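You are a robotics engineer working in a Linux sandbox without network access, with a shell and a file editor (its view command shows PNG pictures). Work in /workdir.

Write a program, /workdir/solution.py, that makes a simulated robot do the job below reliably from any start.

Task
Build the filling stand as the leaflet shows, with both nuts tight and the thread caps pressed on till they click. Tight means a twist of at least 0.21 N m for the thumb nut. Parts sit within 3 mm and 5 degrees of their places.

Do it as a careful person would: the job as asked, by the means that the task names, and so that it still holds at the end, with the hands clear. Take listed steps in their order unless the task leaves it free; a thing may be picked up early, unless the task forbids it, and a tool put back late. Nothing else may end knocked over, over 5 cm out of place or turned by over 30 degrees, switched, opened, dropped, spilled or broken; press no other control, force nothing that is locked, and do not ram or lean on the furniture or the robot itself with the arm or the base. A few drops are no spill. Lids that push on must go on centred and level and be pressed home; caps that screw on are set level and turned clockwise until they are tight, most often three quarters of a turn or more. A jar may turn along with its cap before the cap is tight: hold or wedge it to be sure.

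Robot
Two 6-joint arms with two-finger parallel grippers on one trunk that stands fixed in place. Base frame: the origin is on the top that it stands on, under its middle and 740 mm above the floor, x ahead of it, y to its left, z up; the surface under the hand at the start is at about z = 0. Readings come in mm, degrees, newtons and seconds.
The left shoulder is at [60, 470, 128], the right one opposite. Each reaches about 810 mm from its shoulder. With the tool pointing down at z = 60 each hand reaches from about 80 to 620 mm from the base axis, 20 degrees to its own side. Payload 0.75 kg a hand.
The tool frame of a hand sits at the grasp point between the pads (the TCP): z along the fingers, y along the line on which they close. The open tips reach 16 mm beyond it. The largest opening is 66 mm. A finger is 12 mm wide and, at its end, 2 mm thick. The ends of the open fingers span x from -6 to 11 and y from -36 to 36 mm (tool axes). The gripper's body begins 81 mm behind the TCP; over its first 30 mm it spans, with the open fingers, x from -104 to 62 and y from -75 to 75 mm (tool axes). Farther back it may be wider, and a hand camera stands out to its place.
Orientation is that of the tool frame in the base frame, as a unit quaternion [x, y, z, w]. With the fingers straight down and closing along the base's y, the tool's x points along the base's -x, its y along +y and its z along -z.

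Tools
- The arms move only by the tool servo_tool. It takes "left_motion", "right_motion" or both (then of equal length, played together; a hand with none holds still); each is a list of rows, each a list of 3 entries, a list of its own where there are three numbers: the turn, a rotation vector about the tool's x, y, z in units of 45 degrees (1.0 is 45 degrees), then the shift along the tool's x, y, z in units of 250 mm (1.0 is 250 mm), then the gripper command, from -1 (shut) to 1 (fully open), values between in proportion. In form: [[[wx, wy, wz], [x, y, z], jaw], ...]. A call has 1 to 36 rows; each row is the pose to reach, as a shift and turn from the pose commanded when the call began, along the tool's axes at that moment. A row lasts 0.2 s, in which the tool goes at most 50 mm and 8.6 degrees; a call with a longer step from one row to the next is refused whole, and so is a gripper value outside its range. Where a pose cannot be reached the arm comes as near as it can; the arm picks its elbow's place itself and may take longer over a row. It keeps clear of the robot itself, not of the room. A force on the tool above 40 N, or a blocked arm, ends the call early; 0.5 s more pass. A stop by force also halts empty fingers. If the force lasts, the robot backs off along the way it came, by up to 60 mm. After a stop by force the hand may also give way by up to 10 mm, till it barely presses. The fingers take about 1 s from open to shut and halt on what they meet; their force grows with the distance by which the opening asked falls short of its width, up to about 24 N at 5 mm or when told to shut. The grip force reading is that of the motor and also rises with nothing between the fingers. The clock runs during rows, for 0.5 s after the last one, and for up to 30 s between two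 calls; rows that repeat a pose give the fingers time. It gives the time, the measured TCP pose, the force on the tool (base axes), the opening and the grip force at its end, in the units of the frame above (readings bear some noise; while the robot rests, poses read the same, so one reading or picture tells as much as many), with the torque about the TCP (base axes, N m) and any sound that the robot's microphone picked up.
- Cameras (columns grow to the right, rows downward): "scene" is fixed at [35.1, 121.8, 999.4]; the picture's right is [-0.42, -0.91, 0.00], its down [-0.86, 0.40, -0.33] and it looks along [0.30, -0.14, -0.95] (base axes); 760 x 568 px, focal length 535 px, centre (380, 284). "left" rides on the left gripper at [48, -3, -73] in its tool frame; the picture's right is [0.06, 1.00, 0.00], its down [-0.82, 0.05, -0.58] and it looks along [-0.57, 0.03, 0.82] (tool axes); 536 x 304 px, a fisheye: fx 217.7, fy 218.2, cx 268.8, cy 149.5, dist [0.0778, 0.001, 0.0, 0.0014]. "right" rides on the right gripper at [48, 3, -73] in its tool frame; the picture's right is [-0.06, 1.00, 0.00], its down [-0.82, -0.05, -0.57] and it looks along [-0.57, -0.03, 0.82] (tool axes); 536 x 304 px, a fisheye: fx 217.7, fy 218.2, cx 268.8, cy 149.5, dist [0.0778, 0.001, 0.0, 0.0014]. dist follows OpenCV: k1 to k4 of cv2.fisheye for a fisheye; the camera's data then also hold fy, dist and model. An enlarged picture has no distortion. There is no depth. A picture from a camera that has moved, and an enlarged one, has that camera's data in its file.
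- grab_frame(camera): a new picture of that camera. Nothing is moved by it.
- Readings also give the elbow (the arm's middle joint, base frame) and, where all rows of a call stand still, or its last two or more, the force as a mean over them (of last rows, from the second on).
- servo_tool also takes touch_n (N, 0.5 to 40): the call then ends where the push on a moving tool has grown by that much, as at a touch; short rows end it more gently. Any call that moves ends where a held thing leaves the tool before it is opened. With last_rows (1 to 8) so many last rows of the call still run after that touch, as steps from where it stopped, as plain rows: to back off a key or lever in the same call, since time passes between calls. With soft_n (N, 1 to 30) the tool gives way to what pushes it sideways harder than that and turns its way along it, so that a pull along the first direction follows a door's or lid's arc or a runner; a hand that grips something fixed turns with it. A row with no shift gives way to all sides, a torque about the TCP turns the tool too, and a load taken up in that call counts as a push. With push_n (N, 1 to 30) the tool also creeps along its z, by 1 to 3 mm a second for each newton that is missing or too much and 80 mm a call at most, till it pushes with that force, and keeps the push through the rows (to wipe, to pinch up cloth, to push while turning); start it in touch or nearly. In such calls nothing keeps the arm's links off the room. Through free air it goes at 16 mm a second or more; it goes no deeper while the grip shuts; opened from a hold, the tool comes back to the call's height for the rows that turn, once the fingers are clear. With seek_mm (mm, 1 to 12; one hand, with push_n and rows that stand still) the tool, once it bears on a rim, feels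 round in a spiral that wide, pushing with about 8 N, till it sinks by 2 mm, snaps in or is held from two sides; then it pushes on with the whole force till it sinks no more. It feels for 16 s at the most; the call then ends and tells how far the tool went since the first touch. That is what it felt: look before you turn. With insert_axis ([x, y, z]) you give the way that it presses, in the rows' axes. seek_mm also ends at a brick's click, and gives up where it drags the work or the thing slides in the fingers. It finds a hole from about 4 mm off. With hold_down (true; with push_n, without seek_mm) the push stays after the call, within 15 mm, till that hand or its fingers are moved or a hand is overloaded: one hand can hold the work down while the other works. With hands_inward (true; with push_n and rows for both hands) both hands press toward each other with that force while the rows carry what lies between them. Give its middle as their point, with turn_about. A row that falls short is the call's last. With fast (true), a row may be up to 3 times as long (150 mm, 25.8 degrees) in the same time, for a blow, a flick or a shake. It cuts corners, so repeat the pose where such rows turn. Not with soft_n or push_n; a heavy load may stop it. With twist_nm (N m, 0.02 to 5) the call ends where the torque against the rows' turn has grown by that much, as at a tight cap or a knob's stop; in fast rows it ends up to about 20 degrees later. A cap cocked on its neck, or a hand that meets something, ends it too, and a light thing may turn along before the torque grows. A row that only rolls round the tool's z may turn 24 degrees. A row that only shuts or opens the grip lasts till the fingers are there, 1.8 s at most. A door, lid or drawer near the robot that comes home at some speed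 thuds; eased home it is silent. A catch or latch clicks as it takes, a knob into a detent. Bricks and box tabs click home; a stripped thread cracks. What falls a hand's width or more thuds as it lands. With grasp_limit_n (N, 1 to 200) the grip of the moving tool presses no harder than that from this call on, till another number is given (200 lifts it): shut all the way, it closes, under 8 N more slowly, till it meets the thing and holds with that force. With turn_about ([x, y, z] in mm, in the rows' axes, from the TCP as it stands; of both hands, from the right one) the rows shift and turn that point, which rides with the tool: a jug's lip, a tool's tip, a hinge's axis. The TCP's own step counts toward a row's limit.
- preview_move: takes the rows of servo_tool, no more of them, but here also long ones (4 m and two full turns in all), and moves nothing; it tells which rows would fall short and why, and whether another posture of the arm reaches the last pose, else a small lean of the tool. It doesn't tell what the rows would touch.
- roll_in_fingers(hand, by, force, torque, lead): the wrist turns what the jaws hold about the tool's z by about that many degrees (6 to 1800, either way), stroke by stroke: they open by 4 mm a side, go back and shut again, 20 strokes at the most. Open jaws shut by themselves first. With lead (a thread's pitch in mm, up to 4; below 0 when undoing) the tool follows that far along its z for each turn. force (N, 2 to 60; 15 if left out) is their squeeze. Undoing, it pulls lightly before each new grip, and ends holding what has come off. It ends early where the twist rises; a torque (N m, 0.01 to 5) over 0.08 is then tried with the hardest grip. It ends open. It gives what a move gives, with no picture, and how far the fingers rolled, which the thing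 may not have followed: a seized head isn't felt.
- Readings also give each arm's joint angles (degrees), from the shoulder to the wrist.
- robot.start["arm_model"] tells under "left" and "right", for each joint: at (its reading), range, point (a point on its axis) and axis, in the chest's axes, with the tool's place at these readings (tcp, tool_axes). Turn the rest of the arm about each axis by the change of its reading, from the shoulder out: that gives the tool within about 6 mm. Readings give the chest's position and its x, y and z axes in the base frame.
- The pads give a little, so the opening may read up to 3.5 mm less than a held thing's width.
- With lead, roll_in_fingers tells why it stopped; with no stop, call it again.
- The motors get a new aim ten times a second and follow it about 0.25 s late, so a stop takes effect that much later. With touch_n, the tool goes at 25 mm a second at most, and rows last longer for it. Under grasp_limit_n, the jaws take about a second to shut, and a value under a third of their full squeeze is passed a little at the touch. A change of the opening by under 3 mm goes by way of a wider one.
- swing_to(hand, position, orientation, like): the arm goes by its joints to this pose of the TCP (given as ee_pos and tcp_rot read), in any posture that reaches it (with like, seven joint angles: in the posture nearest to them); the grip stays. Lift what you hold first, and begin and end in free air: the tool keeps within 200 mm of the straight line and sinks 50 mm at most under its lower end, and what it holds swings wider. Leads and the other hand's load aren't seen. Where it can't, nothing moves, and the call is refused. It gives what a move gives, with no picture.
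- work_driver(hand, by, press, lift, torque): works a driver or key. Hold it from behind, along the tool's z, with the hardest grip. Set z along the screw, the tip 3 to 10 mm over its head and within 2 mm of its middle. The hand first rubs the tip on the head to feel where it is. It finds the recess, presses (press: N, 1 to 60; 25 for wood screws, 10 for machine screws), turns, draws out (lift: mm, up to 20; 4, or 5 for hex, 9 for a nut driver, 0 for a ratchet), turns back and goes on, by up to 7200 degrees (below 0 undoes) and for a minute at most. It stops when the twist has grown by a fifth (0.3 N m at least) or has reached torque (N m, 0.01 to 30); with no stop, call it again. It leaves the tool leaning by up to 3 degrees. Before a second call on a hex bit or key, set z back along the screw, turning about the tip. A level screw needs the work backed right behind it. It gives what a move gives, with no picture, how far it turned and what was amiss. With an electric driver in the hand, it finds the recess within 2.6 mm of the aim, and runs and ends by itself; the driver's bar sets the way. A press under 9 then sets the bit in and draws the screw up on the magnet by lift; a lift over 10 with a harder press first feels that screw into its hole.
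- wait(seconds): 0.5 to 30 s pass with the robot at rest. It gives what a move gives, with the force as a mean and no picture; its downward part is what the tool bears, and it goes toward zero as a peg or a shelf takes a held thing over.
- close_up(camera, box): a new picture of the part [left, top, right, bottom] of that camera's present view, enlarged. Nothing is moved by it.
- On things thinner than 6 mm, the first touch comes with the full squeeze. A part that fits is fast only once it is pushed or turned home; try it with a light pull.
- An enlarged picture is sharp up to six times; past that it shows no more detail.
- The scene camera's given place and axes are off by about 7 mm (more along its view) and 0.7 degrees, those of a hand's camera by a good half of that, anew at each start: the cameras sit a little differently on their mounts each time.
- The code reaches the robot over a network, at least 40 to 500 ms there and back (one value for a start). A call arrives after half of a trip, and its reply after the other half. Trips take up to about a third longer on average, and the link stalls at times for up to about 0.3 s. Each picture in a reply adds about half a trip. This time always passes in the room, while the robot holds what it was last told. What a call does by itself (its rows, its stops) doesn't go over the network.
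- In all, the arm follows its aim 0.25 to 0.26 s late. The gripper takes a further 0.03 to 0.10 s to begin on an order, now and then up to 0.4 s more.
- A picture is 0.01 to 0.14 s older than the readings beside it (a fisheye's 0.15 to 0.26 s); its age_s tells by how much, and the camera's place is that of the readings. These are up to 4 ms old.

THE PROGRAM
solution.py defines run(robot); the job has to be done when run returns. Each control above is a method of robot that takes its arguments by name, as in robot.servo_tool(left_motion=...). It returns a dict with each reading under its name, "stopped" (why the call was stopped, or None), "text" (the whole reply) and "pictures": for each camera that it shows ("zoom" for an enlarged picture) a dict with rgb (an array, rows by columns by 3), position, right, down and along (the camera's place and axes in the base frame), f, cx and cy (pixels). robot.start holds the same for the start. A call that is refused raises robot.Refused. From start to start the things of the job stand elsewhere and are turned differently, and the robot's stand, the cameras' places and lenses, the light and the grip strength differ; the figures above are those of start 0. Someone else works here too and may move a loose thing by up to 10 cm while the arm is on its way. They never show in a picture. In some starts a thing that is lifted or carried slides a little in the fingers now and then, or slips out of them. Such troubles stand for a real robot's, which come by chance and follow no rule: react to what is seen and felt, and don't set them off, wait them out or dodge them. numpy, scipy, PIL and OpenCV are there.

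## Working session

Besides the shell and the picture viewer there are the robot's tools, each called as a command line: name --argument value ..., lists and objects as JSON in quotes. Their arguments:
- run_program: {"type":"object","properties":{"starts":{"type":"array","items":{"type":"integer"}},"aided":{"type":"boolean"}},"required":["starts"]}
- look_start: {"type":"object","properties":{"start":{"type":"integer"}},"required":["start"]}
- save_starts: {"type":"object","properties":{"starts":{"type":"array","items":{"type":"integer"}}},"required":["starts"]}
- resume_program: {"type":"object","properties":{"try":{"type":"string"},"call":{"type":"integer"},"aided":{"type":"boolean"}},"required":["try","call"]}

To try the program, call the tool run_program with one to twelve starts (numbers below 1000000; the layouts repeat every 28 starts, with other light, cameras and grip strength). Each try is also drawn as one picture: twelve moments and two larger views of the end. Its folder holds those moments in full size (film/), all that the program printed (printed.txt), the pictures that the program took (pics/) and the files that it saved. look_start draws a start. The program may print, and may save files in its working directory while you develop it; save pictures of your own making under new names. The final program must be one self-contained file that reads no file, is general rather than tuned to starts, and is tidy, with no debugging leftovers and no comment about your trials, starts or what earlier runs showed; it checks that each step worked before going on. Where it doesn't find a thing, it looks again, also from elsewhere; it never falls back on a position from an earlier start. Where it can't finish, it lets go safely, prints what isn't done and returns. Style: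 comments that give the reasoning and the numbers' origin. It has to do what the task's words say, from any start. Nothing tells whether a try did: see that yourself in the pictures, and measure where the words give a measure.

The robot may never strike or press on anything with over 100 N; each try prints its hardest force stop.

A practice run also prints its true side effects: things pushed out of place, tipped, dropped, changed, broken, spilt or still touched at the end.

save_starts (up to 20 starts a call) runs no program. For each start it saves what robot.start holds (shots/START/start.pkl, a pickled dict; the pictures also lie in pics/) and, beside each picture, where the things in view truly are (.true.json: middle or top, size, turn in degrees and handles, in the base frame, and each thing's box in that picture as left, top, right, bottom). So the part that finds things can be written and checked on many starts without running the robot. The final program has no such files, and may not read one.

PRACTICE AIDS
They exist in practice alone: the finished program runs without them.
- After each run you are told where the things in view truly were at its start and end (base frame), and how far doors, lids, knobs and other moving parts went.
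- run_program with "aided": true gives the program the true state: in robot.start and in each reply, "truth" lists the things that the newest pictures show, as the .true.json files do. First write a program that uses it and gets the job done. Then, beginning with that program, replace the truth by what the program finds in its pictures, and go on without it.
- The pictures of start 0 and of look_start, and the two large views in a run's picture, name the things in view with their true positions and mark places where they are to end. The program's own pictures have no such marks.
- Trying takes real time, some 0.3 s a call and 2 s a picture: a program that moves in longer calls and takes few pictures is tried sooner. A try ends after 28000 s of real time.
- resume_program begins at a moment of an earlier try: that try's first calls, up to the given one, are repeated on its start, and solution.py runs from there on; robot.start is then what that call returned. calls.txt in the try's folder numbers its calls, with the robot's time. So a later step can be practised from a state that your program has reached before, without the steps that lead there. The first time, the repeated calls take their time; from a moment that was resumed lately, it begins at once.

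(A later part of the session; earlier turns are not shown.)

```bash
cd /workdir; cat src/c_shapes.py; cat src/g_plan.py
```

```text
# -------------------------------------------------------------------------------------- shapes

class Solid:
    """A convex body as planes. Slanted planes that only touch it are added, so that the
    largest height over the planes is close to the true distance at corners too."""

    def __init__(self, points):
        self.points = np.array(points, float)
        slanted = unit(np.array([v for v in itertools.product((-1.0, 0, 1), repeat=3) if any(v)]))
        normals = np.unique(np.vstack([ConvexHull(self.points).equations[:, :3], slanted]).round(3), axis=0)
        self.normals, self.offsets = normals, (self.points @ normals.T).max(0)
        self.middle = (self.points.min(0) + self.points.max(0)) / 2
        self.radius = norm(self.points - self.middle, axis=1).max()

    def distance(self, points):
        return (points @ self.normals.T - self.offsets).max(-1)

    def hides(self, points, eye, grown):
        """Whether the line of sight from each point to the eye passes through it."""
        here = points @ self.normals.T - self.offsets - grown
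        there = self.normals @ eye - self.offsets - grown
        crossing = here / (here - there + 1e-9)
        enters, leaves = np.where(here > 0, crossing, 0).max(1), np.where(there > 0, crossing, 1).min(1)
        return (enters < leaves) & ~((here > 0) & (there > 0)).any(1)


def block(xs, ys, zs):
    return Solid(list(itertools.product(xs, ys, zs)))


def circle(r, z, x=0.0, count=16):
    a = (np.arange(count) + 0.5) * 2 * np.pi / count
    return np.c_[x + r * np.cos(a), r * np.sin(a), z + 0 * a]


def segment(a, b, spacing=4.0):
    """Edge samples are rows of a point and the piece of edge that it stands for."""
    a, b = np.array(a, float), np.array(b, float)
    count = max(3, int(norm(b - a) / spacing))
    return np.c_[a + np.outer(np.arange(count) + 0.5, b - a) / count, np.tile((b - a) / count, (count, 1))]


def ring(r, z, x=0.0):
    points = circle(r, z, x, count=max(24, int(2 * r)))
    return np.c_[points, (np.roll(points, -1, 0) - np.roll(points, 1, 0)) / 2]


class Shape:
    """A part in its own axes (z up, origin under its middle): edges to see, solids to avoid.
    rings: (r, z, x); cones: (r0, z0, r1, z1, x), with outlines; boxes: three (from, to);
    behind: boxes that show no edges; mouth: the radius of an opening in its top. A clear part has
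    folds: rings (r, z) that show only as its outline, with the degrees by which the faces below and above look up."""

    def __init__(self, rings=(), cones=(), boxes=(), behind=(), folds=(), mouth=0):
        self.cones, self.boxes, self.folds, self.clear, self.mouth = cones, boxes, folds, bool(folds), mouth
        self.solids = [block(*box) for box in (*boxes, *behind)]
        self.solids += [Solid(np.vstack([circle(r0, z0, *x), circle(r1, z1, *x)])) for r0, z0, r1, z1, *x in cones]
        edges = [ring(*numbers) for numbers in rings]
        for box in boxes:
            corners = np.array(list(itertools.product(*box)), float)
            edges += [segment(a, b, 6) for a, b in itertools.combinations(corners, 2) if (a != b).sum() == 1]
        self.edges = edges
        points = np.vstack([solid.points for solid in self.solids])
        self.height, self.reach = points[:, 2].max(), norm(points[:, :2], axis=1).max()
        self.widest = max(cones, key=lambda cone: cone[0] + cone[2], default=(0, 0, 0, 0))[:4]
        self.heart = Z * (self.widest[1] + self.widest[3]) / 2
        # Points all over the surface stand in for the part while it is carried.
        self.skin = np.vstack([e[::2, :3] for e in edges[len(rings):]] + [
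            circle(r0 + t * (r1 - r0), z0 + t * (z1 - z0), *x, count=10)
            for r0, z0, r1, z1, *x in cones for t in np.linspace(0, 1, 2 + int((z1 - z0) / 30))])

    def outlines(self, eye):
        """The lines along which the cones and folds turn away from the eye."""
        found = []
        for r, z, *faces in self.folds:
            edge = ring(r, z)
            facing = [(edge[:, :2] @ eye[:2] / r - r) * np.cos(up * DEG) + (eye[2] - z) * np.sin(up * DEG) for up in faces]
            found.append(edge[facing[0] * facing[1] < 0])
        for r0, z0, r1, z1, *x in self.cones:
            axis = X * sum(x)
            away = eye - axis
            cosine = (r0 + (r1 - r0) * (eye[2] - z0) / (z1 - z0)) / (norm(away[:2]) + 1e-9)
            lines = []
            for side in (1, -1) if abs(cosine) < 0.95 else ():
                out = turn(2, np.arctan2(away[1], away[0]) + side * np.arccos(cosine)) @ X
                lines.append(segment(axis + r0 * out + z0 * Z, axis + r1 * out + z1 * Z, 3))
            found.append(np.vstack(lines) if lines else np.zeros((0, 6)))
        return found

    def seen_from(self, eye):
        edges = np.vstack(self.edges + self.outlines(eye))
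        for solid in () if self.clear else self.solids:
            edges = edges[~solid.hides(edges[:, :3], eye, -0.1)]
        return edges


# Sizes of the parts, measured in enlarged pictures from many sides.
POSTS, PINS, POCKETS = (-128.0, 128.0), (-104.0, 104.0), (-68.0, 0.0, 68.0)
PLATE, PIN_TOP, SHOULDER, STUD_TOP = 14.0, 38.0, 133.5, 221.3
SHAPES = {
    "leaflet": Shape(boxes=[((-210, 210), (0, 3), (0, 320))], behind=[((-205, 205), (3, 170), (0, 300))]),
    "base": Shape(
        rings=[(r, z, x) for x in POSTS for r, z in ((8, PLATE), (8, SHOULDER), (3.5, STUD_TOP))],
        cones=[(r, z0, r, z1, x) for x in POSTS for r, z0, z1 in ((8, PLATE, SHOULDER), (4, SHOULDER, STUD_TOP))]
        + [(3, PLATE, 3, PIN_TOP - 4, x) for x in PINS],
        boxes=[((-150, 150), (-45, 45), (0, PLATE))]),
    "tray": Shape(rings=[(25.4, 22, x) for x in POCKETS] + [(3.5, 22, x) for x in PINS],
                  boxes=[((-113, 113), (-29.5, 29.5), (0, 22))]),
    "rail": Shape(rings=[(12.1, 8, x) for x in POCKETS] + [(4.5, 8, x) for x in POSTS],
                  boxes=[((-145, 145), (-20, 20), (0, 8))]),
    "bottle": Shape(rings=[(12.6, 128.5), (15.8, 134.5), (13.3, 152.5)], folds=[(24, 1, -90, 0), (23.7, 113, 0, 35)],
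                    cones=[(24, 0, 24, 113), (23.7, 113, 14, 129), (13.2, 134.5, 13.2, 154)]),
    "spacer": Shape(rings=[(9, 0), (9, 50), (4.75, 50)], cones=[(9, 0, 9, 50)]),
    "nut": Shape(rings=[(13.9, 6), (13.9, 16), (4.5, 16)], cones=[(8, 0, 8, 6), (13.9, 6, 13.9, 16)]),
    "cap": Shape(rings=[(8, 0), (8, 12)], cones=[(8, 0, 8, 12)]),
    "funnel": Shape(rings=[(5, 0), (16.3, 31), (28, 53), (28, 78), (25, 78)],
                    cones=[(5, 0, 6.5, 19), (10.8, 22, 10.8, 31), (16.3, 31, 16.3, 33), (14, 33, 28, 53), (28, 53, 28, 78)],
                    mouth=24.5),
    "strainer": Shape(rings=[(24.3, 0), (24.3, 8.5), (5.6, 18)], cones=[(24.3, 0, 24.3, 8.5), (5.7, 8.5, 5.7, 18)]),
    "lid": Shape(rings=[(29, 6), (29, 9), (7.2, 9), (7.2, 25.5)],
                 cones=[(24, 0, 24, 6), (29, 6, 29, 9), (7.2, 9, 7.2, 25.5)]),
}

# The gripper in tool axes, from side views. A finger is a wedge: its y counts from half the
# opening, and its inner face slants away from the other finger.
FINGER = np.array([[x, y, z] for z, xs, ys in ((16, (-3.5, 9.5), (0, 2)), (-28, (-21, 19), (5, 24)),
                                               (-46, (-29, 25), (7, 28)), (-72, (-21, 19), (7, 28)))
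                   for x in xs for y in ys], float)
FINGERS = {side: Solid(FINGER * [1, side, 1]) for side in (1, -1)}
HAND_SOLIDS = [block((-25, 25), (-75, 75), (-100, -72)), block((-104, 30), (-28, 28), (-135, -88)),
               block((-30, 30), (-32, 32), (-225, -100))]
FOREARM_SOLID = block((-35, 35), (-40, 40), (-30, FOREARM))
UPPER_ARM_SOLID = block((-35, 85), (-50, 50), (0, 330))
# The same as balls (x, y, z, radius), to measure how far the moving arm is from the solids.
FINGER_BALLS = np.array([(x, y, z, r) for z, y, r, xs in (
    (14, 1.5, 2, (-2, 3, 8)), (8, 3, 2.5, (-4, 3, 9)), (0, 5.5, 4, (-6, 2, 9)), (-11, 9, 6, (-9, 10)),
    (-26, 14, 10, (-11, 10)), (-45, 17, 12, (-18, 0, 15)), (-62, 17, 12, (-10, 10))) for x in xs], float)
BODY_BALLS = np.array([(x, y, -85, 17) for x in (-10, 10) for y in (-62, -38, -13, 13, 38, 62)]
                      + [(50, 0, -82, 13), (31, 0, -87, 12), (-86, 9, -113, 25), (-86, -9, -113, 25),
                         (-45, 0, -115, 25), (-10, 0, -120, 36), (0, 0, -160, 38), (0, 0, -200, 42)], float)


def arm_solids(arm, q, width):
    """Poses and solids of an arm, the fingers first."""
    elbow, _, fore, T = arm.chain(q)
    return ([(T @ pose(side * width / 2 * Y), solid) for side, solid in FINGERS.items()]
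            + [(T, solid) for solid in HAND_SOLIDS]
            + [(pose(elbow, fore), FOREARM_SOLID), (pose(arm.shoulder, turn(2, q[0]) @ turn(1, q[1])), UPPER_ARM_SOLID)])


def arm_balls(arm, q, width):
    """Middles and radii of an arm's balls, the fingers first, for an array of postures."""
    elbow, wrist, _, T = arm.chain(q)
    finger = FINGER_BALLS + [0, width / 2, 0, 0]
    hand = np.vstack([finger, finger * [1, -1, 1, 1], BODY_BALLS])
    along = np.linspace(0.15, 1, 6)[:, None]
    forearm = wrist[..., None, :] + along * (elbow - wrist)[..., None, :]
    return np.concatenate([carry(T, hand[:, :3]), forearm], -2), np.r_[hand[:, 3], [42.0] * 6]


# ------------------------------------------------------------------------------------ planning

PAD = np.array([3.0, 0, 11])        # the middle of a fingertip's pad, in tool axes
HOVER = 45.0                        # above a grasp: the fingers clear the part, the camera sees it
HIT = 1000.0                        # the cost of a posture that touches something
# The mast in the middle and the arms' feet.
FIXTURES = [Solid(np.vstack([circle(r, 0), circle(r, z)]) + y * Y)
            for y, r, z in ((0, 24, 700), (0, 55, 70), (470, 110, 30), (-470, 110, 30), (470, 70, 170), (-470, 70, 170))]


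class Handling:
    """How a kind of part is held and fitted. A grip is the height of the fingertips on the part,
    its width there, and the tool's leans about the line on which the fingers close (degrees);
    the first grip is preferred. `clear` and `entry` are the heights over its seat at which the
    part is free, and at which the fit gets close; its narrow `foot` reaches below that."""

    def __init__(self, grips, clear, entry, foot=0, step=15, squeeze=200):
        self.clear, self.entry, self.foot, self.squeeze = clear, entry, foot, squeeze
        tips, self.widths, leans = np.array([(z, w, lean * DEG) for z, w, leans in grips for lean in leans]).T
        middles = np.outer(tips + 6.5 * abs(np.sin(leans)) + 5 * np.cos(leans), Z)
        self.grips = pose(middles, pointing_down(0.0, leans)) @ pose(-PAD)
        self.spins = pose(R=turn(2, np.arange(0, 360, step) * DEG))
        self.dislike = 3.0 * (tips != tips[0])


# Thin walls crack at about 30 N, so bottles and funnels get half of that. A bottle is looked at
# well above its pocket, as the pocket's rim behind it would be taken for its bottom.
HANDLING = {
    "tray": Handling([(5, 59, range(-20, 21, 5))], 24, 22, step=180),
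    "rail": Handling([(-3, 40, range(-20, 21, 5)), (1.5, 40, range(-20, 21, 5))], 38, 38, step=180),
    "bottle": Handling([(139, 26, range(-20, 51, 10)), (92, 49, range(60, 101, 10))], 55, 13.5, foot=4.5, squeeze=15),
    "spacer": Handling([(32, 18, range(-30, 61, 10))], 88, 88),
    "nut": Handling([(6, 28, range(-30, 41, 10))], 22, 22),
    "cap": Handling([(3, 16, range(-30, 41, 10))], 10, 10),
    "funnel": Handling([(60, 56, range(-20, 91, 10))], 31, 10, squeeze=15),
    "strainer": Handling([(8, 11.4, range(-20, 31, 10))], 20, 20),
    "lid": Handling([(13.5, 14.4, range(-20, 51, 10))], 6.5, 6.5),
}
Seat = collections.namedtuple("Seat", "holder T takers")
Plan = collections.namedtuple("Plan", "cost urgency part arm grip pick_spin seat place_spin")


class Room:
    """What an arm has to keep away from; `alone` if the other arm will be parked by then."""

    def __init__(self, world, arm, but=(), alone=True):
        self.world, self.arm = world, arm
        solids = world.solids([p for p in world.placed() if p not in but and p.holder is not arm])
        solids += [(pose(), solid) for solid in FIXTURES]
        solids += [solid for other in world.arms if other is not arm and not alone for solid in world.arm_solids(other)]
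        self.solids = [(inv(T), solid, carry(T, solid.points).min(0), carry(T, solid.points).max(0)) for T, solid in solids]

    def cost(self, q, width, wanted, load=None):
        """Per posture, a cost that grows as gaps fall under the wanted one. `load` are the
        points of a held part, in tool axes."""
        world, arm = self.world, self.arm
        points, radii = arm_balls(arm, world.true_joints(arm, q), width)
        # The robot keeps the hand some 15 mm off its own upper arm, and would stop short.
        upper = inv(pose(arm.shoulder, turn(2, q[:, 0]) @ turn(1, q[:, 1])))
        folded = (UPPER_ARM_SOLID.distance(carry(upper, points[:, :-6])) - radii[:-6]).min(1) < 25
        points = carry(world.foot(arm), points)
        if load is not None:
            points, radii = np.hstack([points, carry(world.tool(arm, q), load)]), np.r_[radii, np.zeros(len(load))]
        flat, sizes = points.reshape(-1, 3), np.tile(radii, len(q))
        gaps, columns, reach = flat[:, 2] - sizes, flat.T.copy(), sizes + wanted
        for back, solid, low, high in self.solids:
            near = np.flatnonzero((columns[1] > low[1] - reach) & (columns[1] < high[1] + reach) & (columns[2] < high[2] + reach))
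            near = near[(columns[0, near] > low[0] - reach[near]) & (columns[0, near] < high[0] + reach[near])]
            if len(near):
                gaps[near] = np.minimum(gaps[near], solid.distance(carry(back, flat[near])) - sizes[near])
        lack, clutter = ((1 - g.reshape(len(q), -1) / wanted).clip(0, 1.5) ** 2 for g in (gaps, world.from_clutter(flat) - sizes))
        return 3 * lack.max(1) + 0.3 * lack.sum(1) + 0.15 * clutter.sum(1) + HIT * (folded | (gaps.reshape(len(q), -1).min(1) < 0))


def open_for(width):
    return min(width + 14, WIDEST)


def awkwardness(q):
    """The wrist aims finely only while it is well bent, and a stretched elbow steers badly."""
    cost = (np.maximum(45 - q[..., 4] / DEG, 0) / 15) ** 2 + (np.maximum(36 - q[..., 2] / DEG, 0) / 10) ** 2
    cost += (np.maximum(abs(q[..., 3]) / DEG - 30, 0) / 50) ** 2 + (q[..., 5] / (170 * DEG)) ** 2
    return np.nan_to_num(cost + 3.0 * (np.minimum(q - LOWEST, HIGHEST - q) < 4 * DEG).any(-1))


def climb(arm, q):
    """Postures from q on, each 20 mm higher, as straight up as the arm's reach allows."""
    postures, weights = [q], np.repeat([1, 250.0], 3)
    start = arm.tool(q)
    for height in np.arange(20.0, max(460 - start[2, 3], 70), 20):
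        for _ in range(2):
            T, J = arm.tool(q), arm.jacobian(q) * weights
            miss = np.r_[start[:3, 3] + height * Z - T[:3, 3], to_twist(start @ inv(T))[3:]] * weights
            J[2] *= q[2] > LOWEST[2] + 4 * DEG
            q = np.clip(q + np.linalg.solve(J @ J.T + 200 * np.eye(6), J @ miss), LOWEST, HIGHEST)
        postures.append(q)
    return np.array(postures)


class Grasps:
    """For each grip and spin, what speaks against an arm taking or leaving a part so at pose T.
    Lean and posture count double where the part has to be fitted."""

    def __init__(self, world, arm, part, T, holder, fitting):
        self.handling = handling = HANDLING[part.kind]
        # A funnel's solid is filled, but the fingers do fit into it.
        self.room = Room(world, arm, [part] + [holder] * (part.kind == "strainer"))
        top = max(HOVER, handling.clear + 14) if holder else HOVER
        tools, lifts = T @ handling.spins @ handling.grips[:, None], np.linspace(0, top, 2 + int(top / 40))
        self.q = q = world.posture(arm, raised(tools[:, :, None], lifts))
        able = (abs(np.diff(q, axis=2)) < 35 * DEG).all((2, 3))
        costs = np.full(able.shape, np.inf)
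        for width in np.unique(handling.widths):
            some = able & (handling.widths == width)[:, None]
            if some.any():
                costs[some] = self.room.cost(q[some].reshape(-1, 6), open_for(width), 10.0).reshape(-1, len(lifts)).max(1)
        costs += (awkwardness(q).max(2) + (between(-tools[..., :3, 2], Z) / (25 * DEG)) ** 2) * (1.0 if fitting else 0.5)
        costs += (tools[..., 2, 1] / 0.2) ** 2 + handling.dislike[:, None]      # the fingers should close on the level
        for earlier in part.tried:                         # what has failed once is better tried another way
            change = inv(earlier) @ tools
            costs += 4 * np.exp(-(norm(change[..., :3, 3], axis=-1) / 30) ** 2 - 4 * (3 - np.trace(change[..., :3, :3], axis1=2, axis2=3)))
        self.costs, self.climbed = np.where(costs < HIT, costs, np.inf), set()

    def try_way_out(self, grip, spin):
        """Adds the cost of the way up from there, which takes too long to work out for all.
        Tells whether that was new."""
        if (grip, spin) in self.climbed:
            return False
        self.climbed.add((grip, spin))
        cost = self.room.cost(climb(self.room.arm, self.q[grip, spin, -1]), open_for(self.handling.widths[grip]), 15.0).max()
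        self.costs[grip, spin] += cost if cost < HIT else np.inf
        return True


def seat_pose(world, seat):
    return world.where(seat.holder) @ seat.T if seat.holder else seat.T


def takings(world, part):
    return [Grasps(world, arm, part, world.where(part), part.holder, False) for arm in world.arms]


def leavings(world, part, seat):
    return [Grasps(world, arm, part, seat_pose(world, seat), seat.holder, seat.holder is not None) for arm in world.arms]


def join(part, picks, seat, places):
    """The best plan from the grasps at both ends. The grip is kept, while a part may spin freely.
    Hard seats are urgent, as room gets short; a part that is hard to take may get easier."""
    while True:
        totals = np.array([pick.costs.min(1) + place.costs.min(1) for pick, place in zip(picks, places)])
        side, grip = np.unravel_index(totals.argmin(), totals.shape)
        pick, place = picks[side], places[side]
        spins, cost = (pick.costs[grip].argmin(), place.costs[grip].argmin()), totals.min()
        if np.isinf(cost) or not (pick.try_way_out(grip, spins[0]) | place.try_way_out(grip, spins[1])):
            urgency = 2 * place.costs[grip].min() - cost if cost < RELAY else HIT
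            return Plan(cost, urgency, part, pick.room.arm, grip, spins[0], seat, spins[1])


RELAY = 10.0            # from this cost on, a stop on the way is looked for


def free_spots(world, part, near, count):
    """Seats on bare table with room for the hand, those that are nearest to all given points first."""
    spots = grid((100, 481, 20), (-440, 301, 20), (20, 21, 1))
    solids = world.solids([p for p in world.placed() if p is not part]) + [(pose(), solid) for solid in FIXTURES]
    room = np.min([solid.distance(carry(inv(T), spots)) for T, solid in solids] + [world.from_clutter(spots)], 0) - part.shape.widest[2]
    merit = (room > 25) * (2000 - norm(spots[:, None] - near, axis=2).max(1) + 2 * np.minimum(room, 70))
    return [Seat(None, pose(spots[i] * [1, 1, 0]), [part]) for i in peaks(spots, merit, 55, count)]


def relay(world, direct, others):
    """The direct plan, or the first leg by way of a stop where the other arm or another grip
    takes over. A funnel stands badly on its spout, so it rather stops in another one's hole."""
    part, plans = direct.part, [direct]
    picks, places = takings(world, part), leavings(world, part, direct.seat)
    spots = free_spots(world, part, np.array([arm.shoulder for arm in world.arms]), 8)
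    for stop in spots + others * (part.kind == "funnel"):
        there = leavings(world, part, stop)
        first, second = join(part, picks, stop, there), join(part, there, direct.seat, places)
        toll = 20 if part.kind == "funnel" and stop.holder is None else 3
        plans.append(first._replace(cost=first.cost + second.cost + toll))
    return min(plans, key=lambda plan: plan.cost)


def occupant(world, seat):
    there = [p for p in world.placed() if p.kind == seat.takers[0].kind and p.holder is seat.holder]
    return next((p for p in there if norm((p.T - seat.T)[:2, 3]) < 10), None)


def choose(world, seats):
    """Shares out the parts that are left among the open seats, and plans the most urgent move."""
    parts = [p for p in world.placed() if any(p in seat.takers for seat in seats) and not (p.seated and len(seats[0].takers) > 1)]
    picks = {part: takings(world, part) for part in parts}
    plans = {(part, i): join(part, picks[part], seat, leavings(world, part, seat))
             for part in parts for i, seat in enumerate(seats) if part in seat.takers}
    shares = [[plans[pair] for pair in zip(order, itertools.count()) if pair in plans] for order in itertools.permutations(parts)]
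    share = min(shares, key=lambda share: sum(min(plan.cost, 3 * RELAY) - HIT for plan in share))
    for plan in sorted(share, key=lambda plan: -plan.urgency):
        if occupant(world, plan.seat) in (None, plan.part):
            if plan.cost > RELAY and not plan.part.shape.boxes:
                plan = relay(world, plan, [s for s in seats if s is not plan.seat and not occupant(world, s)])
            if np.isfinite(plan.cost):
                return plan
    raise Trouble(f"no hand finds a way to bring a {seats[0].takers[0].kind} to its place")


NUT_GRIP = 13.5                     # the pads' middle on a nut; lower down the fingertips would meet the rail


def over_nut(world, arm, nut, lean, rolls):
    """Postures round a nut that differ in the wrist's roll alone."""
    middle = carry(world.where(nut), NUT_GRIP * Z[None])[0]
    outward = np.arctan2(*(middle - arm.shoulder)[1::-1])
    q = world.posture(arm, pose(middle, pointing_down(outward, lean)) @ pose(-PAD * Z))
    return np.c_[np.tile(q[:5], (len(rolls), 1)), rolls]


def plan_strokes(world, nut):
    """The arm, its lean and the first and last roll of a long clockwise stroke. The tool leans
    only as far as the reach demands, since the pads then have to slide up and down on the nut."""
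    rolls, options = np.arange(-160, 131, 10) * DEG, []
    for arm, lean in itertools.product(world.arms, np.arange(16) * DEG):
        q = over_nut(world, arm, nut, lean, rolls)
        if np.isfinite(q).all() and q[0, 2] > LOWEST[2] + 4 * DEG:
            runs, count = ndimage.label(Room(world, arm, [nut]).cost(q, open_for(28), 4.0) < 2)
            for stroke in (rolls[runs == run + 1] for run in range(count)):
                cost = lean / (2 * DEG) + 90 / len(stroke) + max(32 - q[0, 2] / DEG, 0) / 8
                options += [(cost, arm, lean, stroke[0], stroke[-1])] * (len(stroke) > 5)
    if not options:
        raise Trouble("no hand has room to turn the nut")
    return min(options, key=lambda option: option[0])[1:]


def route(world, arm, goal):
    """Joint waypoints to the goal: up, across and down, no higher than it takes to keep 25 mm off."""
    room, load = Room(world, arm, alone=False), arm.load and carry(world.on_holder(arm.load), arm.load.shape.skin)
    cost = lambda q: room.cost(q, max(arm.width, arm.opening), 25.0, load)
    up, down = climb(arm, arm.q), climb(arm, goal)
    # Straight up is the way out even where it grazes something.
    up_costs, down_costs = (np.cumsum(np.r_[0, np.minimum(cost(q)[1:], HIT / 10) + 0.1]) for q in (up, down))
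    best, best_cost = None, HIT
    for i, j in sorted(itertools.product(range(0, len(up), 2), range(0, len(down), 2)), key=lambda ij: up_costs[ij[0]] + down_costs[ij[1]]):
        if up_costs[i] + down_costs[j] >= best_cost:
            break
        # A joint that swings the whole arm moves the hand by up to 10 mm a degree.
        count = 2 + int((abs(up[i] - down[j]) / DEG * [10, 8, 6, 3, 3, 2]).max() / 18)
        total = up_costs[i] + down_costs[j] + cost(np.linspace(up[i], down[j], count)[1:]).sum()
        if total < best_cost:
            best, best_cost = np.vstack([up[1:i + 1], down[j::-1]]), total
    if best is None:
        raise Trouble(f"the {arm.side} arm finds no free way")
    return best
```

```bash
cd /workdir; cat src/a_geometry.py src/b_arm.py; cat src/f_find.py
```

```text
"""Builds the filling stand: tray, bottles, spacers, rail, nuts, caps, funnels, strainers, lids.

The arms' readings are off by millimetres and degrees, the fits have half a millimetre of play.
So one Kalman filter holds the errors of arms and cameras together with the poses of all parts,
and is fed by fitting the parts' edges to pictures. Every step is planned against that model,
aimed from a last close picture, and checked before the next begins. Units: mm, radians, N.
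"""
import collections
import contextlib
import functools
import itertools

import cv2
import numpy as np
from scipy import ndimage
from scipy.spatial import ConvexHull
from scipy.spatial.transform import Rotation

DEG = np.pi / 180
X, Y, Z = np.eye(3)
norm = np.linalg.norm


class Trouble(Exception):
    """A step did not work out; the text tells what was seen or felt."""


# ------------------------------------------------------------------------------------ geometry

def turn(axis, angle):
    """Rotation matrices about axis 0, 1 or 2, for an array of angles."""
    angle = np.asarray(angle, float)
    R = np.zeros(angle.shape + (3, 3))
    i, j = (axis + 1) % 3, (axis + 2) % 3
    R[..., axis, axis] = 1
    R[..., i, i] = R[..., j, j] = np.cos(angle)
    R[..., j, i] = np.sin(angle)
    R[..., i, j] = -R[..., j, i]
    return R


def pose(p=(0, 0, 0), R=np.eye(3)):
    p = np.asarray(p, float)
    T = np.zeros(np.broadcast_shapes(p.shape[:-1], R.shape[:-2]) + (4, 4))
    T[..., :3, :3], T[..., :3, 3], T[..., 3, 3] = R, p, 1
    return T


def inv(T):
    R = np.swapaxes(T[..., :3, :3], -1, -2)
    return pose(-(R @ T[..., :3, 3:])[..., 0], R)


def carry(T, points):
    return points @ np.swapaxes(T[..., :3, :3], -1, -2) + T[..., None, :3, 3]


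def raised(T, dz):
    return pose(np.multiply.outer(dz, Z)) @ T


def from_twist(v):
    """The pose of six numbers: a shift and a rotation vector."""
    return pose(v[..., :3], Rotation.from_rotvec(v[..., 3:]).as_matrix())


def to_twist(T):
    return np.concatenate([T[..., :3, 3], Rotation.from_matrix(T[..., :3, :3]).as_rotvec()], -1)


def unit(v):
    return v / (norm(v, axis=-1, keepdims=True) + 1e-12)


def between(a, b):
    """The angle between two directions."""
    return np.arccos(np.clip(np.sum(unit(a) * unit(b), -1), -1, 1))


def pointing_down(heading, lean=0.0, roll=0.0):
    """Tool axes: the camera looks toward the heading, and the fingers lean that way."""
    return turn(2, heading) @ turn(1, -np.asarray(lean)) @ turn(0, roll) @ np.diag([-1.0, 1, -1])


# ---------------------------------------------------------------------------------------- arms

# Link lengths and joint ranges, from robot.start["arm_model"]. The ranges are cut by a few
# degrees, and the elbow's so that it never straightens (at 11 degrees), where it can't steer.
UPPER_ARM, FOREARM, HAND = np.array([59.55, 0, 300]), 300.0, 199.7
LOWEST = np.array([-170, -95, 22, -170, -100, -170]) * DEG
HIGHEST = np.array([170, 66, 172, 170, 122, 170]) * DEG
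WIDEST = 66.0
# How far each joint trails its aim (degrees, measured): by friction against the way it moves, by
# more friction per 400 mm of the hand's lever, and by sag per such lever. Arm.learn refines them.
TRAIL = np.array([[0.17, 0, 0], [0.25, 0.75, 1.15], [0.35, 0.2, 0.45], [0.2, 0, 1.3], [0.24, 0, 1.3], [0.22, 0, 0]]) * DEG
# A joint at rest sticks. A pulse of one row moves it by 2/3 of what it has beyond so many times its friction.
BREAKAWAY, PULSE_GAIN = np.array([1.8, 1.45, 1.5, 1.65, 1.75, 1.6]), 0.67


class Arm:
    """One arm, in joint angles as they are read; World knows how these differ from the truth."""

    def __init__(self, robot, side):
        self.robot, self.side = robot, side
        self.out = 1 if side == "left" else -1
        self.shoulder = np.array([60.0, 470 * self.out, 128])
        self.load, self.held = None, 0.0            # the part in the fingers, and its width there
        self.trail, self.trail_doubt = TRAIL.copy(), np.tile(np.diag([0.05, 0.07, 0.1]) ** 2 * DEG ** 2, (6, 1, 1))
        self.breakaway = np.c_[BREAKAWAY, BREAKAWAY]
        self.read(robot.start)
        self.opening, self.aim, self.hold = self.width, None, None

    def chain(self, q):
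        """Elbow, wrist, the forearm's axes and the tool's pose."""
        swivel = turn(2, q[..., 0])
        elbow = self.shoulder + swivel @ turn(1, q[..., 1]) @ UPPER_ARM
        fore = swivel @ turn(1, q[..., 1] + q[..., 2])
        wrist = elbow + FOREARM * fore[..., 2]
        R = fore @ turn(2, q[..., 3]) @ turn(1, q[..., 4]) @ turn(2, q[..., 5])
        return elbow, wrist, fore, pose(wrist + HAND * R[..., 2], R)

    def tool(self, q):
        return self.chain(q)[3]

    def jacobian(self, q, point=np.zeros(3)):
        """Per joint (rows), how a point of the tool shifts and how the tool turns."""
        elbow, wrist, fore, T = self.chain(q)
        pitch = (fore @ turn(2, q[..., 3]))[..., 1]
        axes = np.stack([Z + 0 * elbow, fore[..., 1], fore[..., 1], fore[..., 2], pitch, T[..., :3, 2]], -2)
        pivots = np.stack([self.shoulder + 0 * elbow] * 2 + [elbow] + [wrist] * 3, -2)
        return np.concatenate([np.cross(axes, carry(T, point[None]) - pivots), axes], -1)

    def lever(self, q):
        """The lever of the hand's weight (100 mm behind the TCP) at each joint, in 400 mm."""
        return self.jacobian(q, -100 * Z)[..., 2] / 400

    def solve(self, T):
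        """Joint angles for tool poses, with the elbow up and the wrist bent down; NaN out of reach."""
        d = T[..., :3, 3] - HAND * T[..., :3, 2] - self.shoulder
        out, up = np.hypot(d[..., 0], d[..., 1]), d[..., 2]
        upper, crank = norm(UPPER_ARM), np.arctan2(UPPER_ARM[0], UPPER_ARM[2])
        cosine = (out ** 2 + up ** 2 - upper ** 2 - FOREARM ** 2) / (2 * upper * FOREARM)
        fold = np.arccos(np.where(abs(cosine) < 1, cosine, np.nan))
        rise = np.arctan2(out, up) - np.arctan2(FOREARM * np.sin(fold), upper + FOREARM * cosine)
        swivel = np.arctan2(d[..., 1], d[..., 0])
        M = turn(1, -rise - fold) @ turn(2, -swivel) @ T[..., :3, :3]
        return np.stack([swivel, rise - crank, fold + crank, np.arctan2(M[..., 1, 2], M[..., 0, 2]),
                         np.arccos(np.clip(M[..., 2, 2], -1, 1)), np.arctan2(M[..., 2, 1], -M[..., 2, 0])], -1)

    def read(self, reply):
        """Takes in a reply. Angles come rounded to 0.1 degree, nearly a millimetre at the
        tool, so they are blended with the TCP's pose, which comes to 0.1 mm."""
        get = lambda name: np.array(reply[f"{self.side}_{name}"], float)
        q = np.delete(get("joint angles"), 2) * DEG
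        q[[0, 3, 5]] *= -self.out
        T, J = self.tool(q), self.jacobian(q)
        spin = Rotation.from_quat(get("tcp_rot")) * Rotation.from_matrix(T[:3, :3].T)
        miss = np.r_[get("ee_pos") - T[:3, 3], spin.as_rotvec()]
        weighted = J / np.repeat([0.08, 0.08 * DEG], 3) ** 2
        self.q = q + np.linalg.solve(weighted @ J.T + np.eye(6) / (0.05 * DEG) ** 2, weighted @ miss)
        self.width = float(get("gripper_width"))
        self.twist = -get("wrist_torque") @ T[:3, 2]        # N m, against a clockwise turn
        self.heard = reply.get("heard")

    def resting_aim(self, q):
        """The aim under which the joints stay at q with no urge to either side."""
        return q + self.trail[:, 2] * self.lever(q)

    def friction(self, q):
        return self.trail[:, 0] + self.trail[:, 1] * abs(self.lever(q))

    def regain_aim(self):
        """Rows count from the last aim, which no reading tells and which a stop or a push
        changes. A swing to where the tool already is makes it known again."""
        self.aim = self.resting_aim(self.q)
        T, like = self.tool(self.aim), self.aim / DEG
        like[[0, 3, 5]] *= -self.out
        with contextlib.suppress(self.robot.Refused):
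            self.read(self.robot.swing_to(hand=self.side, position=T[:3, 3].tolist(), like=np.insert(like, 2, 0).tolist(),
                                          orientation=Rotation.from_matrix(T[:3, :3]).as_quat().tolist()))

    def send(self, aims, **options):
        """Plays a list of joint aims, one a row; returns why it was stopped, or None."""
        if not np.isfinite(aims).all():
            return "out of reach"
        for first in range(0, len(aims), 36):
            part = np.array(aims[first:first + 36])
            steps = to_twist(inv(self.tool(self.aim)) @ self.tool(part))
            jaw = float(np.clip(2 * self.opening / WIDEST - 1, -1, 1))
            rows = [[(s[3:] / (45 * DEG)).tolist(), (s[:3] / 250).tolist(), jaw] for s in steps]
            try:
                reply = self.robot.servo_tool(**{self.side + "_motion": rows}, **options)
            except self.robot.Refused as refusal:
                self.regain_aim()
                return f"refused: {refusal}"
            self.aim = part[-1]
            self.read(reply)
            stopped = reply["stopped"] or ("it fell short" if "out of reach" in reply["text"] else None)
            if stopped or "push_n" in options:
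                self.regain_aim()
                self.heard = reply.get("heard") or self.heard
                return stopped
        return None

    def follow(self, path, step=36.0):
        """Moves through joint waypoints at so many mm a row (a degree counts as 6 mm, which
        keeps a row under its 8.6 degrees). Each joint's aim leads by what the joint will trail."""
        path = np.vstack([self.q, path])
        fine = np.vstack([np.linspace(a, b, 12, endpoint=False) for a, b in zip(path, path[1:])] + [path[-1]])
        T = self.tool(fine)
        moves = to_twist(inv(T[:-1]) @ T[1:])
        lengths = np.maximum(norm(moves[:, :3], axis=1), 6 / DEG * np.maximum(
            norm(moves[:, 3:], axis=1), abs(np.diff(fine, axis=0)).max(1)))
        way = np.r_[0, np.cumsum(lengths + 1e-9)]
        pace = np.ones(int(np.ceil(way[-1] / step)) + 2)
        pace[[0, -1]] = 0.35                     # easing in and out spares the grip a jerk
        marks = np.cumsum(pace) / pace.sum() * way[-1]
        q = np.stack([np.interp(marks, way, joint) for joint in fine.T], -1)
        heading = np.clip(np.gradient(np.vstack([self.q, q]), axis=0)[1:] * len(q) / (0.3 * DEG), -1, 1)
        aims = self.resting_aim(q) + self.friction(q) * heading
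        rows = []
        for a, b in zip([self.aim, *aims], aims):        # where a lead changes sides, a row may get too long
            shift, spin = norm(to_twist(inv(self.tool(a)) @ self.tool(b)).reshape(2, 3), axis=1)
            rows += list(np.linspace(a, b, 2 + int(max(shift / 47, spin / (8.2 * DEG))))[1:])
        stopped = self.send([*rows, aims[-1], self.resting_aim(q[-1])])
        if not stopped:
            self.learn(aims[-1], heading[-1], abs(path[-1] - path[-2]) > 1.5 * DEG)
        return stopped

    def roll(self, to, step, leaning=0.0, **options):
        """Turns the last joint alone, while the shoulder leans down with a share of its friction.
        Two more rows let it come to rest, as a picture is older than the readings beside it."""
        first = np.r_[self.resting_aim(self.q)[:3], self.aim[3:5], self.q[5]]
        first[1] += leaning * self.friction(self.q)[1]
        rows = np.linspace(first, np.r_[first[:5], to], 2 + int(abs(to - first[5]) / step))
        return self.send([*rows, rows[-1], rows[-1]], **options)

    def aim_big_joints_at_rest(self):
        """A big joint that a move has left at the verge of slipping would be shaken loose by the next pulse."""
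        self.hold = np.r_[self.resting_aim(self.q)[:3], self.aim[3:]]

    def nudge(self, change, free=True):
        """Small joint steps, by a pulse. What it takes to break loose differs with the joint,
        the way and the load, so in free air that is corrected by how far the joint went."""
        if free:
            self.aim_big_joints_at_rest()
        before, way = self.q, np.sign(change) * (abs(change) > 0.03 * DEG)
        index, friction = (np.arange(6), np.int_(way > 0)), self.friction(before)
        pulse = self.resting_aim(before) + way * self.breakaway[index] * friction + change / PULSE_GAIN
        stopped = self.send(np.where(way, [pulse, self.resting_aim(before + change)], self.hold))
        if free:
            short = way * (before + change - self.q) / friction + 0.2 * abs(way) * (way * (self.q - before) < 0.04 * DEG)
            self.breakaway[index] = np.clip(self.breakaway[index] + 0.6 * short, 0.6 * BREAKAWAY, 1.6 * BREAKAWAY)
        return stopped

    def grip(self, opening, **options):
        self.opening = opening
        return self.send([self.aim], **options)

    def learn(self, aim, heading, moved):
        """Recursive least squares on how far each joint that moved has stayed behind."""
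        for j, (way, lever) in enumerate(zip(heading, self.lever(self.q))):
            terms, P = np.array([way, way * abs(lever), lever]), self.trail_doubt[j]
            surprise = aim[j] - self.q[j] - terms @ self.trail[j]
            if moved[j] and abs(surprise) < 1.0 * DEG:
                gain = P @ terms / (terms @ P @ terms + (0.25 * DEG) ** 2)
                self.trail[j] += gain * surprise
                P -= np.outer(gain, terms @ P)


# ------------------------------------------------------------------------------------- finding

def grid(*ranges):
    return np.stack(np.meshgrid(*[np.arange(*r) for r in ranges], indexing="ij"), -1).reshape(-1, len(ranges))


def blocked(world, view, parts, grown):
    """The pixels that arms and these parts cover."""
    mask = np.zeros(view.size[::-1], np.uint8)
    for T, solid in world.screens(view) + world.solids(parts):
        points = carry(inv(view.T) @ T, solid.points)
        points = points[points[:, 2] > 5]
        if len(points) > 2:
            cv2.fillConvexPoly(mask, cv2.convexHull(np.clip(view.pixels(points), -9999, 9999).astype(np.int32)), 1)
    return cv2.dilate(mask, np.ones((2 * grown + 1,) * 2, np.uint8)) > 0


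@functools.cache
def template(shape, azimuth, elevation, samples, lying):
    """Some of the edges that show from a direction, which is given in steps of 20 degrees.
    Seen from the side, a part shows little but its silhouette."""
    eye = shape.heart + turn(2, azimuth * 20 * DEG) @ turn(1, -elevation * 20 * DEG) @ X * 600
    edges = shape.seen_from(eye)
    for solid in shape.solids if lying else ():
        edges = edges[~solid.hides(2 * edges[:, :3] - eye, eye, -0.8)]
    return edges[np.linspace(0, len(edges) - 1, min(samples, len(edges))).astype(int)].astype(np.float32)


def edge_evidence(views, shape, poses, slack, samples):
    """For each pose, how well the shape's edges show there, as a mean over the views that see
    it (about 1 at best), with `slack` mm of blur. Hopeless poses are dropped along the way."""
    total, count, alive = np.zeros(len(poses)), np.zeros(len(poses)), np.arange(len(poses))
    poses = poses.astype(np.float32)
    for view in views:
        back = inv(view.T).astype(np.float32)
        spots = carry(back, poses[alive, :3, 3])
        near = (spots[:, 2] > 20) & (abs(view.pixels(spots) - view.size / 2) < 0.5 * view.size + 0.2 * view.f).all(1)
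        if not near.any():
            continue
        which, T = alive[near], back @ poses[alive[near]]
        eyes = -np.einsum("nij,ni->nj", T[:, :3, :3], T[:, :3, 3]) - shape.heart
        angles = np.c_[np.arctan2(eyes[:, 1], eyes[:, 0]), np.pi / 2 - between(eyes, Z)]
        if not shape.boxes:                     # a round part is turned to face the camera
            T[:, :3, :3], angles[:, 0] = T[:, :3, :3] @ turn(2, angles[:, 0]), 0
        angles = np.round(angles / (20 * DEG))
        sides = angles @ [100, 1]
        blur, free = max(0.8, slack * view.f / np.median(T[:, 2, 3])), view.free[..., None]
        field = np.dstack([cv2.GaussianBlur(view.field * free, (0, 0), blur) * free * np.float32(np.hypot(1, 0.8 * blur)), free])
        for side in np.unique(sides):
            alike = np.flatnonzero(sides == side)
            edges = template(shape, *angles[alike[0]], samples, poses[0, 2, 2] < 0.7)
            for some in np.array_split(alike, 1 + len(alike) // 1500):
                ahead = [T[some, k, :3] @ edges[:, 3:].T for k in range(3)]
                x, y, z = (T[some, k, :3] @ edges[:, :3].T + T[some, k, 3:] for k in range(3))
                x, y = x / z.clip(1), y / z.clip(1)
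                u, v = ahead[0] - x * ahead[2], ahead[1] - y * ahead[2]
                found = sample(field, np.dstack([x, y]) * np.float32(view.f) + np.float32(view.centre))
                total[which[some]] += along_edges(found, u, v).mean(1)
                count[which[some]] += found[..., 2].mean(1)
        alive = alive[(count[alive] < 1.5) | (total[alive] > (0.22 - 0.2 / count[alive].clip(1)) * count[alive])]
    return total / (count + 0.7)


def best_places(views, shape, poses, places, steps, count, samples):
    """Tries all places, then a finer grid round the best ones; gives merits and poses."""
    merit = edge_evidence(views, shape, poses(places), steps[0] / 2, samples)
    near = places[peaks(places, merit, 20, count), None] + grid(*[(-step, 1.1 * step, step / 3) for step in steps])
    if not len(near):
        return []
    near = poses(near.reshape(-1, len(steps))).reshape(len(near), -1, 4, 4)
    merit = edge_evidence(views, shape, near.reshape(-1, 4, 4), 1.5, 2 * samples).reshape(len(near), -1)
    return sorted(((m.max(), T[m.argmax()]) for m, T in zip(merit, near)), key=lambda found: -found[0])


def peaks(places, merit, apart, count):
    """Indices of the best places that lie this far apart."""
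    merit, found = merit.copy(), []
    while len(found) < count and merit.max(initial=0) > 0:
        found.append(merit.argmax())
        merit[norm(places[:, :2] - places[found[-1], :2], axis=1) < apart] = 0
    return found


def looks(views, shape, T):
    """A round part's brightness against the table around it, its chroma and its hue."""
    _, z0, r1, z1 = shape.widest
    inner = carry(T, np.vstack([circle(0.7 * r1, z1), circle(0.5 * r1, (z0 + z1) / 2)]))
    outer = circle(max(shape.reach, shape.height / 3) + 14, 0, count=24) + inner.mean(0) * [1, 1, 0]
    found = []
    for view in views:
        uvs = [view.project(points) for points in (inner, outer)]
        uvs = [uv[view.inside(uv) & (sample(view.free, uv) > 0.5)] for uv in uvs]
        if len(uvs[0]) > 20 and len(uvs[1]) > 5:
            own, ground = (np.median(sample(view.lab, uv), 0) for uv in uvs)
            found.append([own[0] / ground[0], *own[1:]])
    brightness, a, b = np.median(found, 0) if found else [np.nan] * 3
    return brightness, np.hypot(a, b), np.arctan2(b, a)


# The loose parts in the order in which they are looked for, the plainest first, so that their
# edges are out of the way for the faint ones. How many there are, their brightness against the
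# table, whether they are coloured, and the least edge evidence, about 2/3 of what they show.
LOOSE = {"funnel": (3, (0.2, 1.3), True, 0.6), "lid": (3, (0.4, 1.4), True, 0.6),
         "spacer": (2, (0, 0.48), False, 0.45), "strainer": (3, (0.6, 1.5), False, 0.52),
         "cap": (2, (1.1, 2.5), False, 0.5), "nut": (2, (0.33, 1.05), False, 0.5),
         "bottle": (3, (0.65, 1.35), False, 0.36)}
VIVID = 20                  # chroma: the table shows up to 12, the coloured parts 28 and more
# A part that has fallen over: its axis' angle from upright, the height of its origin, and the least
# evidence. Any block as wide passes for a clear bottle's body, and reaches 0.4 with that.
LYING = {"funnel": (65 * DEG, 4.6, 0.35), "bottle": (90 * DEG, 24.0, 0.54), "spacer": (90 * DEG, 9.0, 0.35)}
TABLE = (20, 700), (-570, 420)
# Parts stand level on the table, a funnel in its rack 2 mm higher; one that lies may rest on something.
STANDING, FALLEN = spread(2, 0.7, 0.3), spread(3, 2, 3)


def resting(kind, places):
    """Poses for rows of x, y (standing) or of x, y and heading (lying, with its middle at x, y)."""
    spots = np.c_[places[:, :2], np.zeros(len(places))]
    if places.shape[1] == 2:
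        return pose(spots)
    angle, height, _ = LYING[kind]
    R = turn(2, places[:, 2]) @ turn(1, angle)
    return pose(spots - R[..., 2] * [1, 1, 0] * SHAPES[kind].height / 2 + height * Z, R)


def mask_known(world, views):
    """Marks in each view what is still free to show an unknown part, and what is bare table."""
    table = grid((*TABLE[0], 20), (*TABLE[1], 20), (0, 1, 1))
    # The leaflet is left out, as it is the ground behind the parts that lie against it.
    covering = [p for p in world.placed() if not p.shape.clear and p.kind != "leaflet"]
    for view in views:
        view.T = world.camera(view, world.x)
        view.free = np.float32(~blocked(world, view, covering, 2))
        if view.bare is None:
            uv = view.project(table)
            uv = uv[sample(view.free, uv) > 0.5]
            tint = view.lab[..., 1:] / (view.lab[..., :1] + 16)      # the same in light and shadow
            view.bare = np.zeros(view.size[::-1], bool)
            if len(uv) > 10:
                ground, light = np.median(sample(tint, uv), 0), np.median(sample(view.lab, uv)[:, 0])
                view.bare = (norm(tint - ground, axis=2) < 0.055) & (abs(view.lab[..., 0] / light - 1) < 0.45)


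def votes(views, points, mask):
    """In how many views the mask holds at each point, and how many see that point at all."""
    found = np.zeros((len(points), 2))
    for view in views:
        found += sample(np.dstack([view.free * mask(view), view.free]), view.project(points))
    return found.T


def candidates(world, views, kind, region):
    """Poses and hues that look like a part of this kind: standing ones first, the best first."""
    shape, (_, (dark, bright), coloured, least) = SHAPES[kind], LOOSE[kind]
    likely = lambda view: view.bare if shape.clear else ~view.bare & ((norm(view.lab[..., 1:], axis=2) > VIVID) == coloured)
    poses = functools.partial(resting, kind)
    for steps in [(4.0, 4.0)] + [(7.0, 7.0, 15 * DEG)] * (kind in LYING):
        mask_known(world, views)
        places = grid(*[(*span, step) for span, step in zip((*region, (0, 2 * np.pi)), steps)])
        hearts = carry(poses(places), shape.heart[None])[:, 0]
        yes, seen = votes(views, hearts, likely)
        keep = np.flatnonzero(yes > 0.3 + 0.35 * seen)
        for merit, T in best_places(views, shape, poses, places[keep[world.vacant(hearts[keep])]], steps, 15, 32):
            brightness, chroma, hue = looks(views, shape, T)
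            if (merit > (least if len(steps) == 2 else LYING[kind][2]) and dark < brightness < bright and (chroma > VIVID) == coloured
                    and world.vacant(carry(T, (shape.skin + shape.heart) / 2)).all()):
                yield T, hue


def try_pose(world, views, part, T, doubt, holder=None):
    """Fits a part that is not placed yet, from this pose on, in the pictures that show it largest.
    True poses show over half of their edges (a bottle 0.4), false ones a third at the most."""
    before = world.x.copy(), world.P.copy()
    world.put(part, T, doubt, holder)
    heart = carry(world.where(part), part.shape.heart[None])
    views = [view for view in views if world.visible(view, heart, but=[part])[0]]
    shares = np.array([world.fit(view, [part])[0] for view in sorted(views, key=lambda v: norm(v.T[:3, 3] - heart) / v.f)[:6]])
    if np.isfinite(shares).any() and np.nanmedian(shares) > (0.34 if part.shape.clear else 0.45):
        return True
    (world.x, world.P), part.T = before, None
    return False


def find_loose(world, views, kind, region=TABLE):
    """Places those parts of this kind that the world has lost or not found yet."""
    alike = [part for part in world.parts if part.kind == kind]
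    for T, hue in candidates(world, views, kind, region) if any(part.T is None for part in alike) else ():
        # Red and orange lie 20 degrees of hue apart.
        fitting = [part for part in alike if part.hue is not None and abs(hue - part.hue) < 10 * DEG]
        missing = [part for part in fitting or alike if part.T is None and (fitting or part.hue is None)]
        if missing and try_pose(world, views, missing[0], T, STANDING if T[2, 2] > 0.9 else FALLEN):
            if LOOSE[kind][2] and missing[0].hue is None:
                missing[0].hue = hue
            if all(part.T is not None for part in alike):
                return


def find_flat(world, views, kind, region, askew):
    """The pose of the base, tray, rail or leaflet, or None. All lie across in front of the robot,
    within `askew` degrees; the rail rests on blocks or on the table, and the leaflet leans back."""
    places = grid((*region[0], 6), (*region[1], 10), ((-90 - askew) * DEG, (-89 + askew) * DEG, 3 * DEG))
    mask_known(world, views)
    for height, lean in {"rail": [(14, 0), (0, 0)], "leaflet": [(0, 29.5 * DEG)]}.get(kind, [(0, 0)]):
        poses = lambda g: pose(np.c_[g[:, :2], np.full(len(g), height)], turn(2, g[:, 2]) @ turn(0, -lean))
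        found = best_places(views, SHAPES[kind], poses, places, (6.0, 10.0, 3 * DEG), 8, 80)
        if found and found[0][0] > 0.25:
            return found[0][1]
    return None


def colours_on_leaflet(world, views, leaflet):
    """The hues of the three discs in the panel "from above" (bottom right), from left to right."""
    mask_known(world, views)
    sheet = np.stack(np.meshgrid(np.arange(105.0, 210), [0.0], np.arange(10.0, 85), indexing="ij"), -1)[:, 0]
    for view in views:
        uv = view.project(carry(world.where(leaflet), sheet))
        ab = sample(view.lab, uv)[..., 1:]
        vivid = cv2.morphologyEx(np.uint8(norm(ab, axis=2) > VIVID), cv2.MORPH_OPEN, np.ones((3, 3), np.uint8)) > 0
        across = np.flatnonzero(vivid.any(1))
        if (sample(view.free, uv) > 0.5).mean() > 0.95 and len(across) > 40:
            thirds = [np.median(ab[rows][vivid[rows]], 0) for rows in np.array_split(across, 3)]
            return [np.arctan2(b, a) for a, b in thirds]
    return None


class Clutter:
    """Other things on the table. A cell of space is filled if several pictures show something
    unknown there, hardly any shows the table behind it, and the cell below is filled too.
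    That errs on the large side."""

    CORNER, COUNTS, CELL = np.array([0.0, -600, 15]), (76, 116, 15), 10.0

    def __init__(self, world, views):
        mask_known(world, views)
        strange, seen = votes(views, self.CORNER + self.CELL * grid(*[(0, n, 1) for n in self.COUNTS]), lambda view: ~view.bare)
        filled = np.logical_and.accumulate(((strange > 2.5) & (strange > 0.87 * seen)).reshape(self.COUNTS), axis=2)
        self.distances = np.float32(self.CELL * (ndimage.distance_transform_edt(~filled) - 0.5))

    def distance(self, points):
        index = np.moveaxis((points - self.CORNER) / self.CELL, -1, 0)
        above = np.maximum(index[2] - self.COUNTS[2] + 1, 0) * self.CELL
        return np.hypot(ndimage.map_coordinates(self.distances, index, order=1, mode="nearest").clip(0), above)
```

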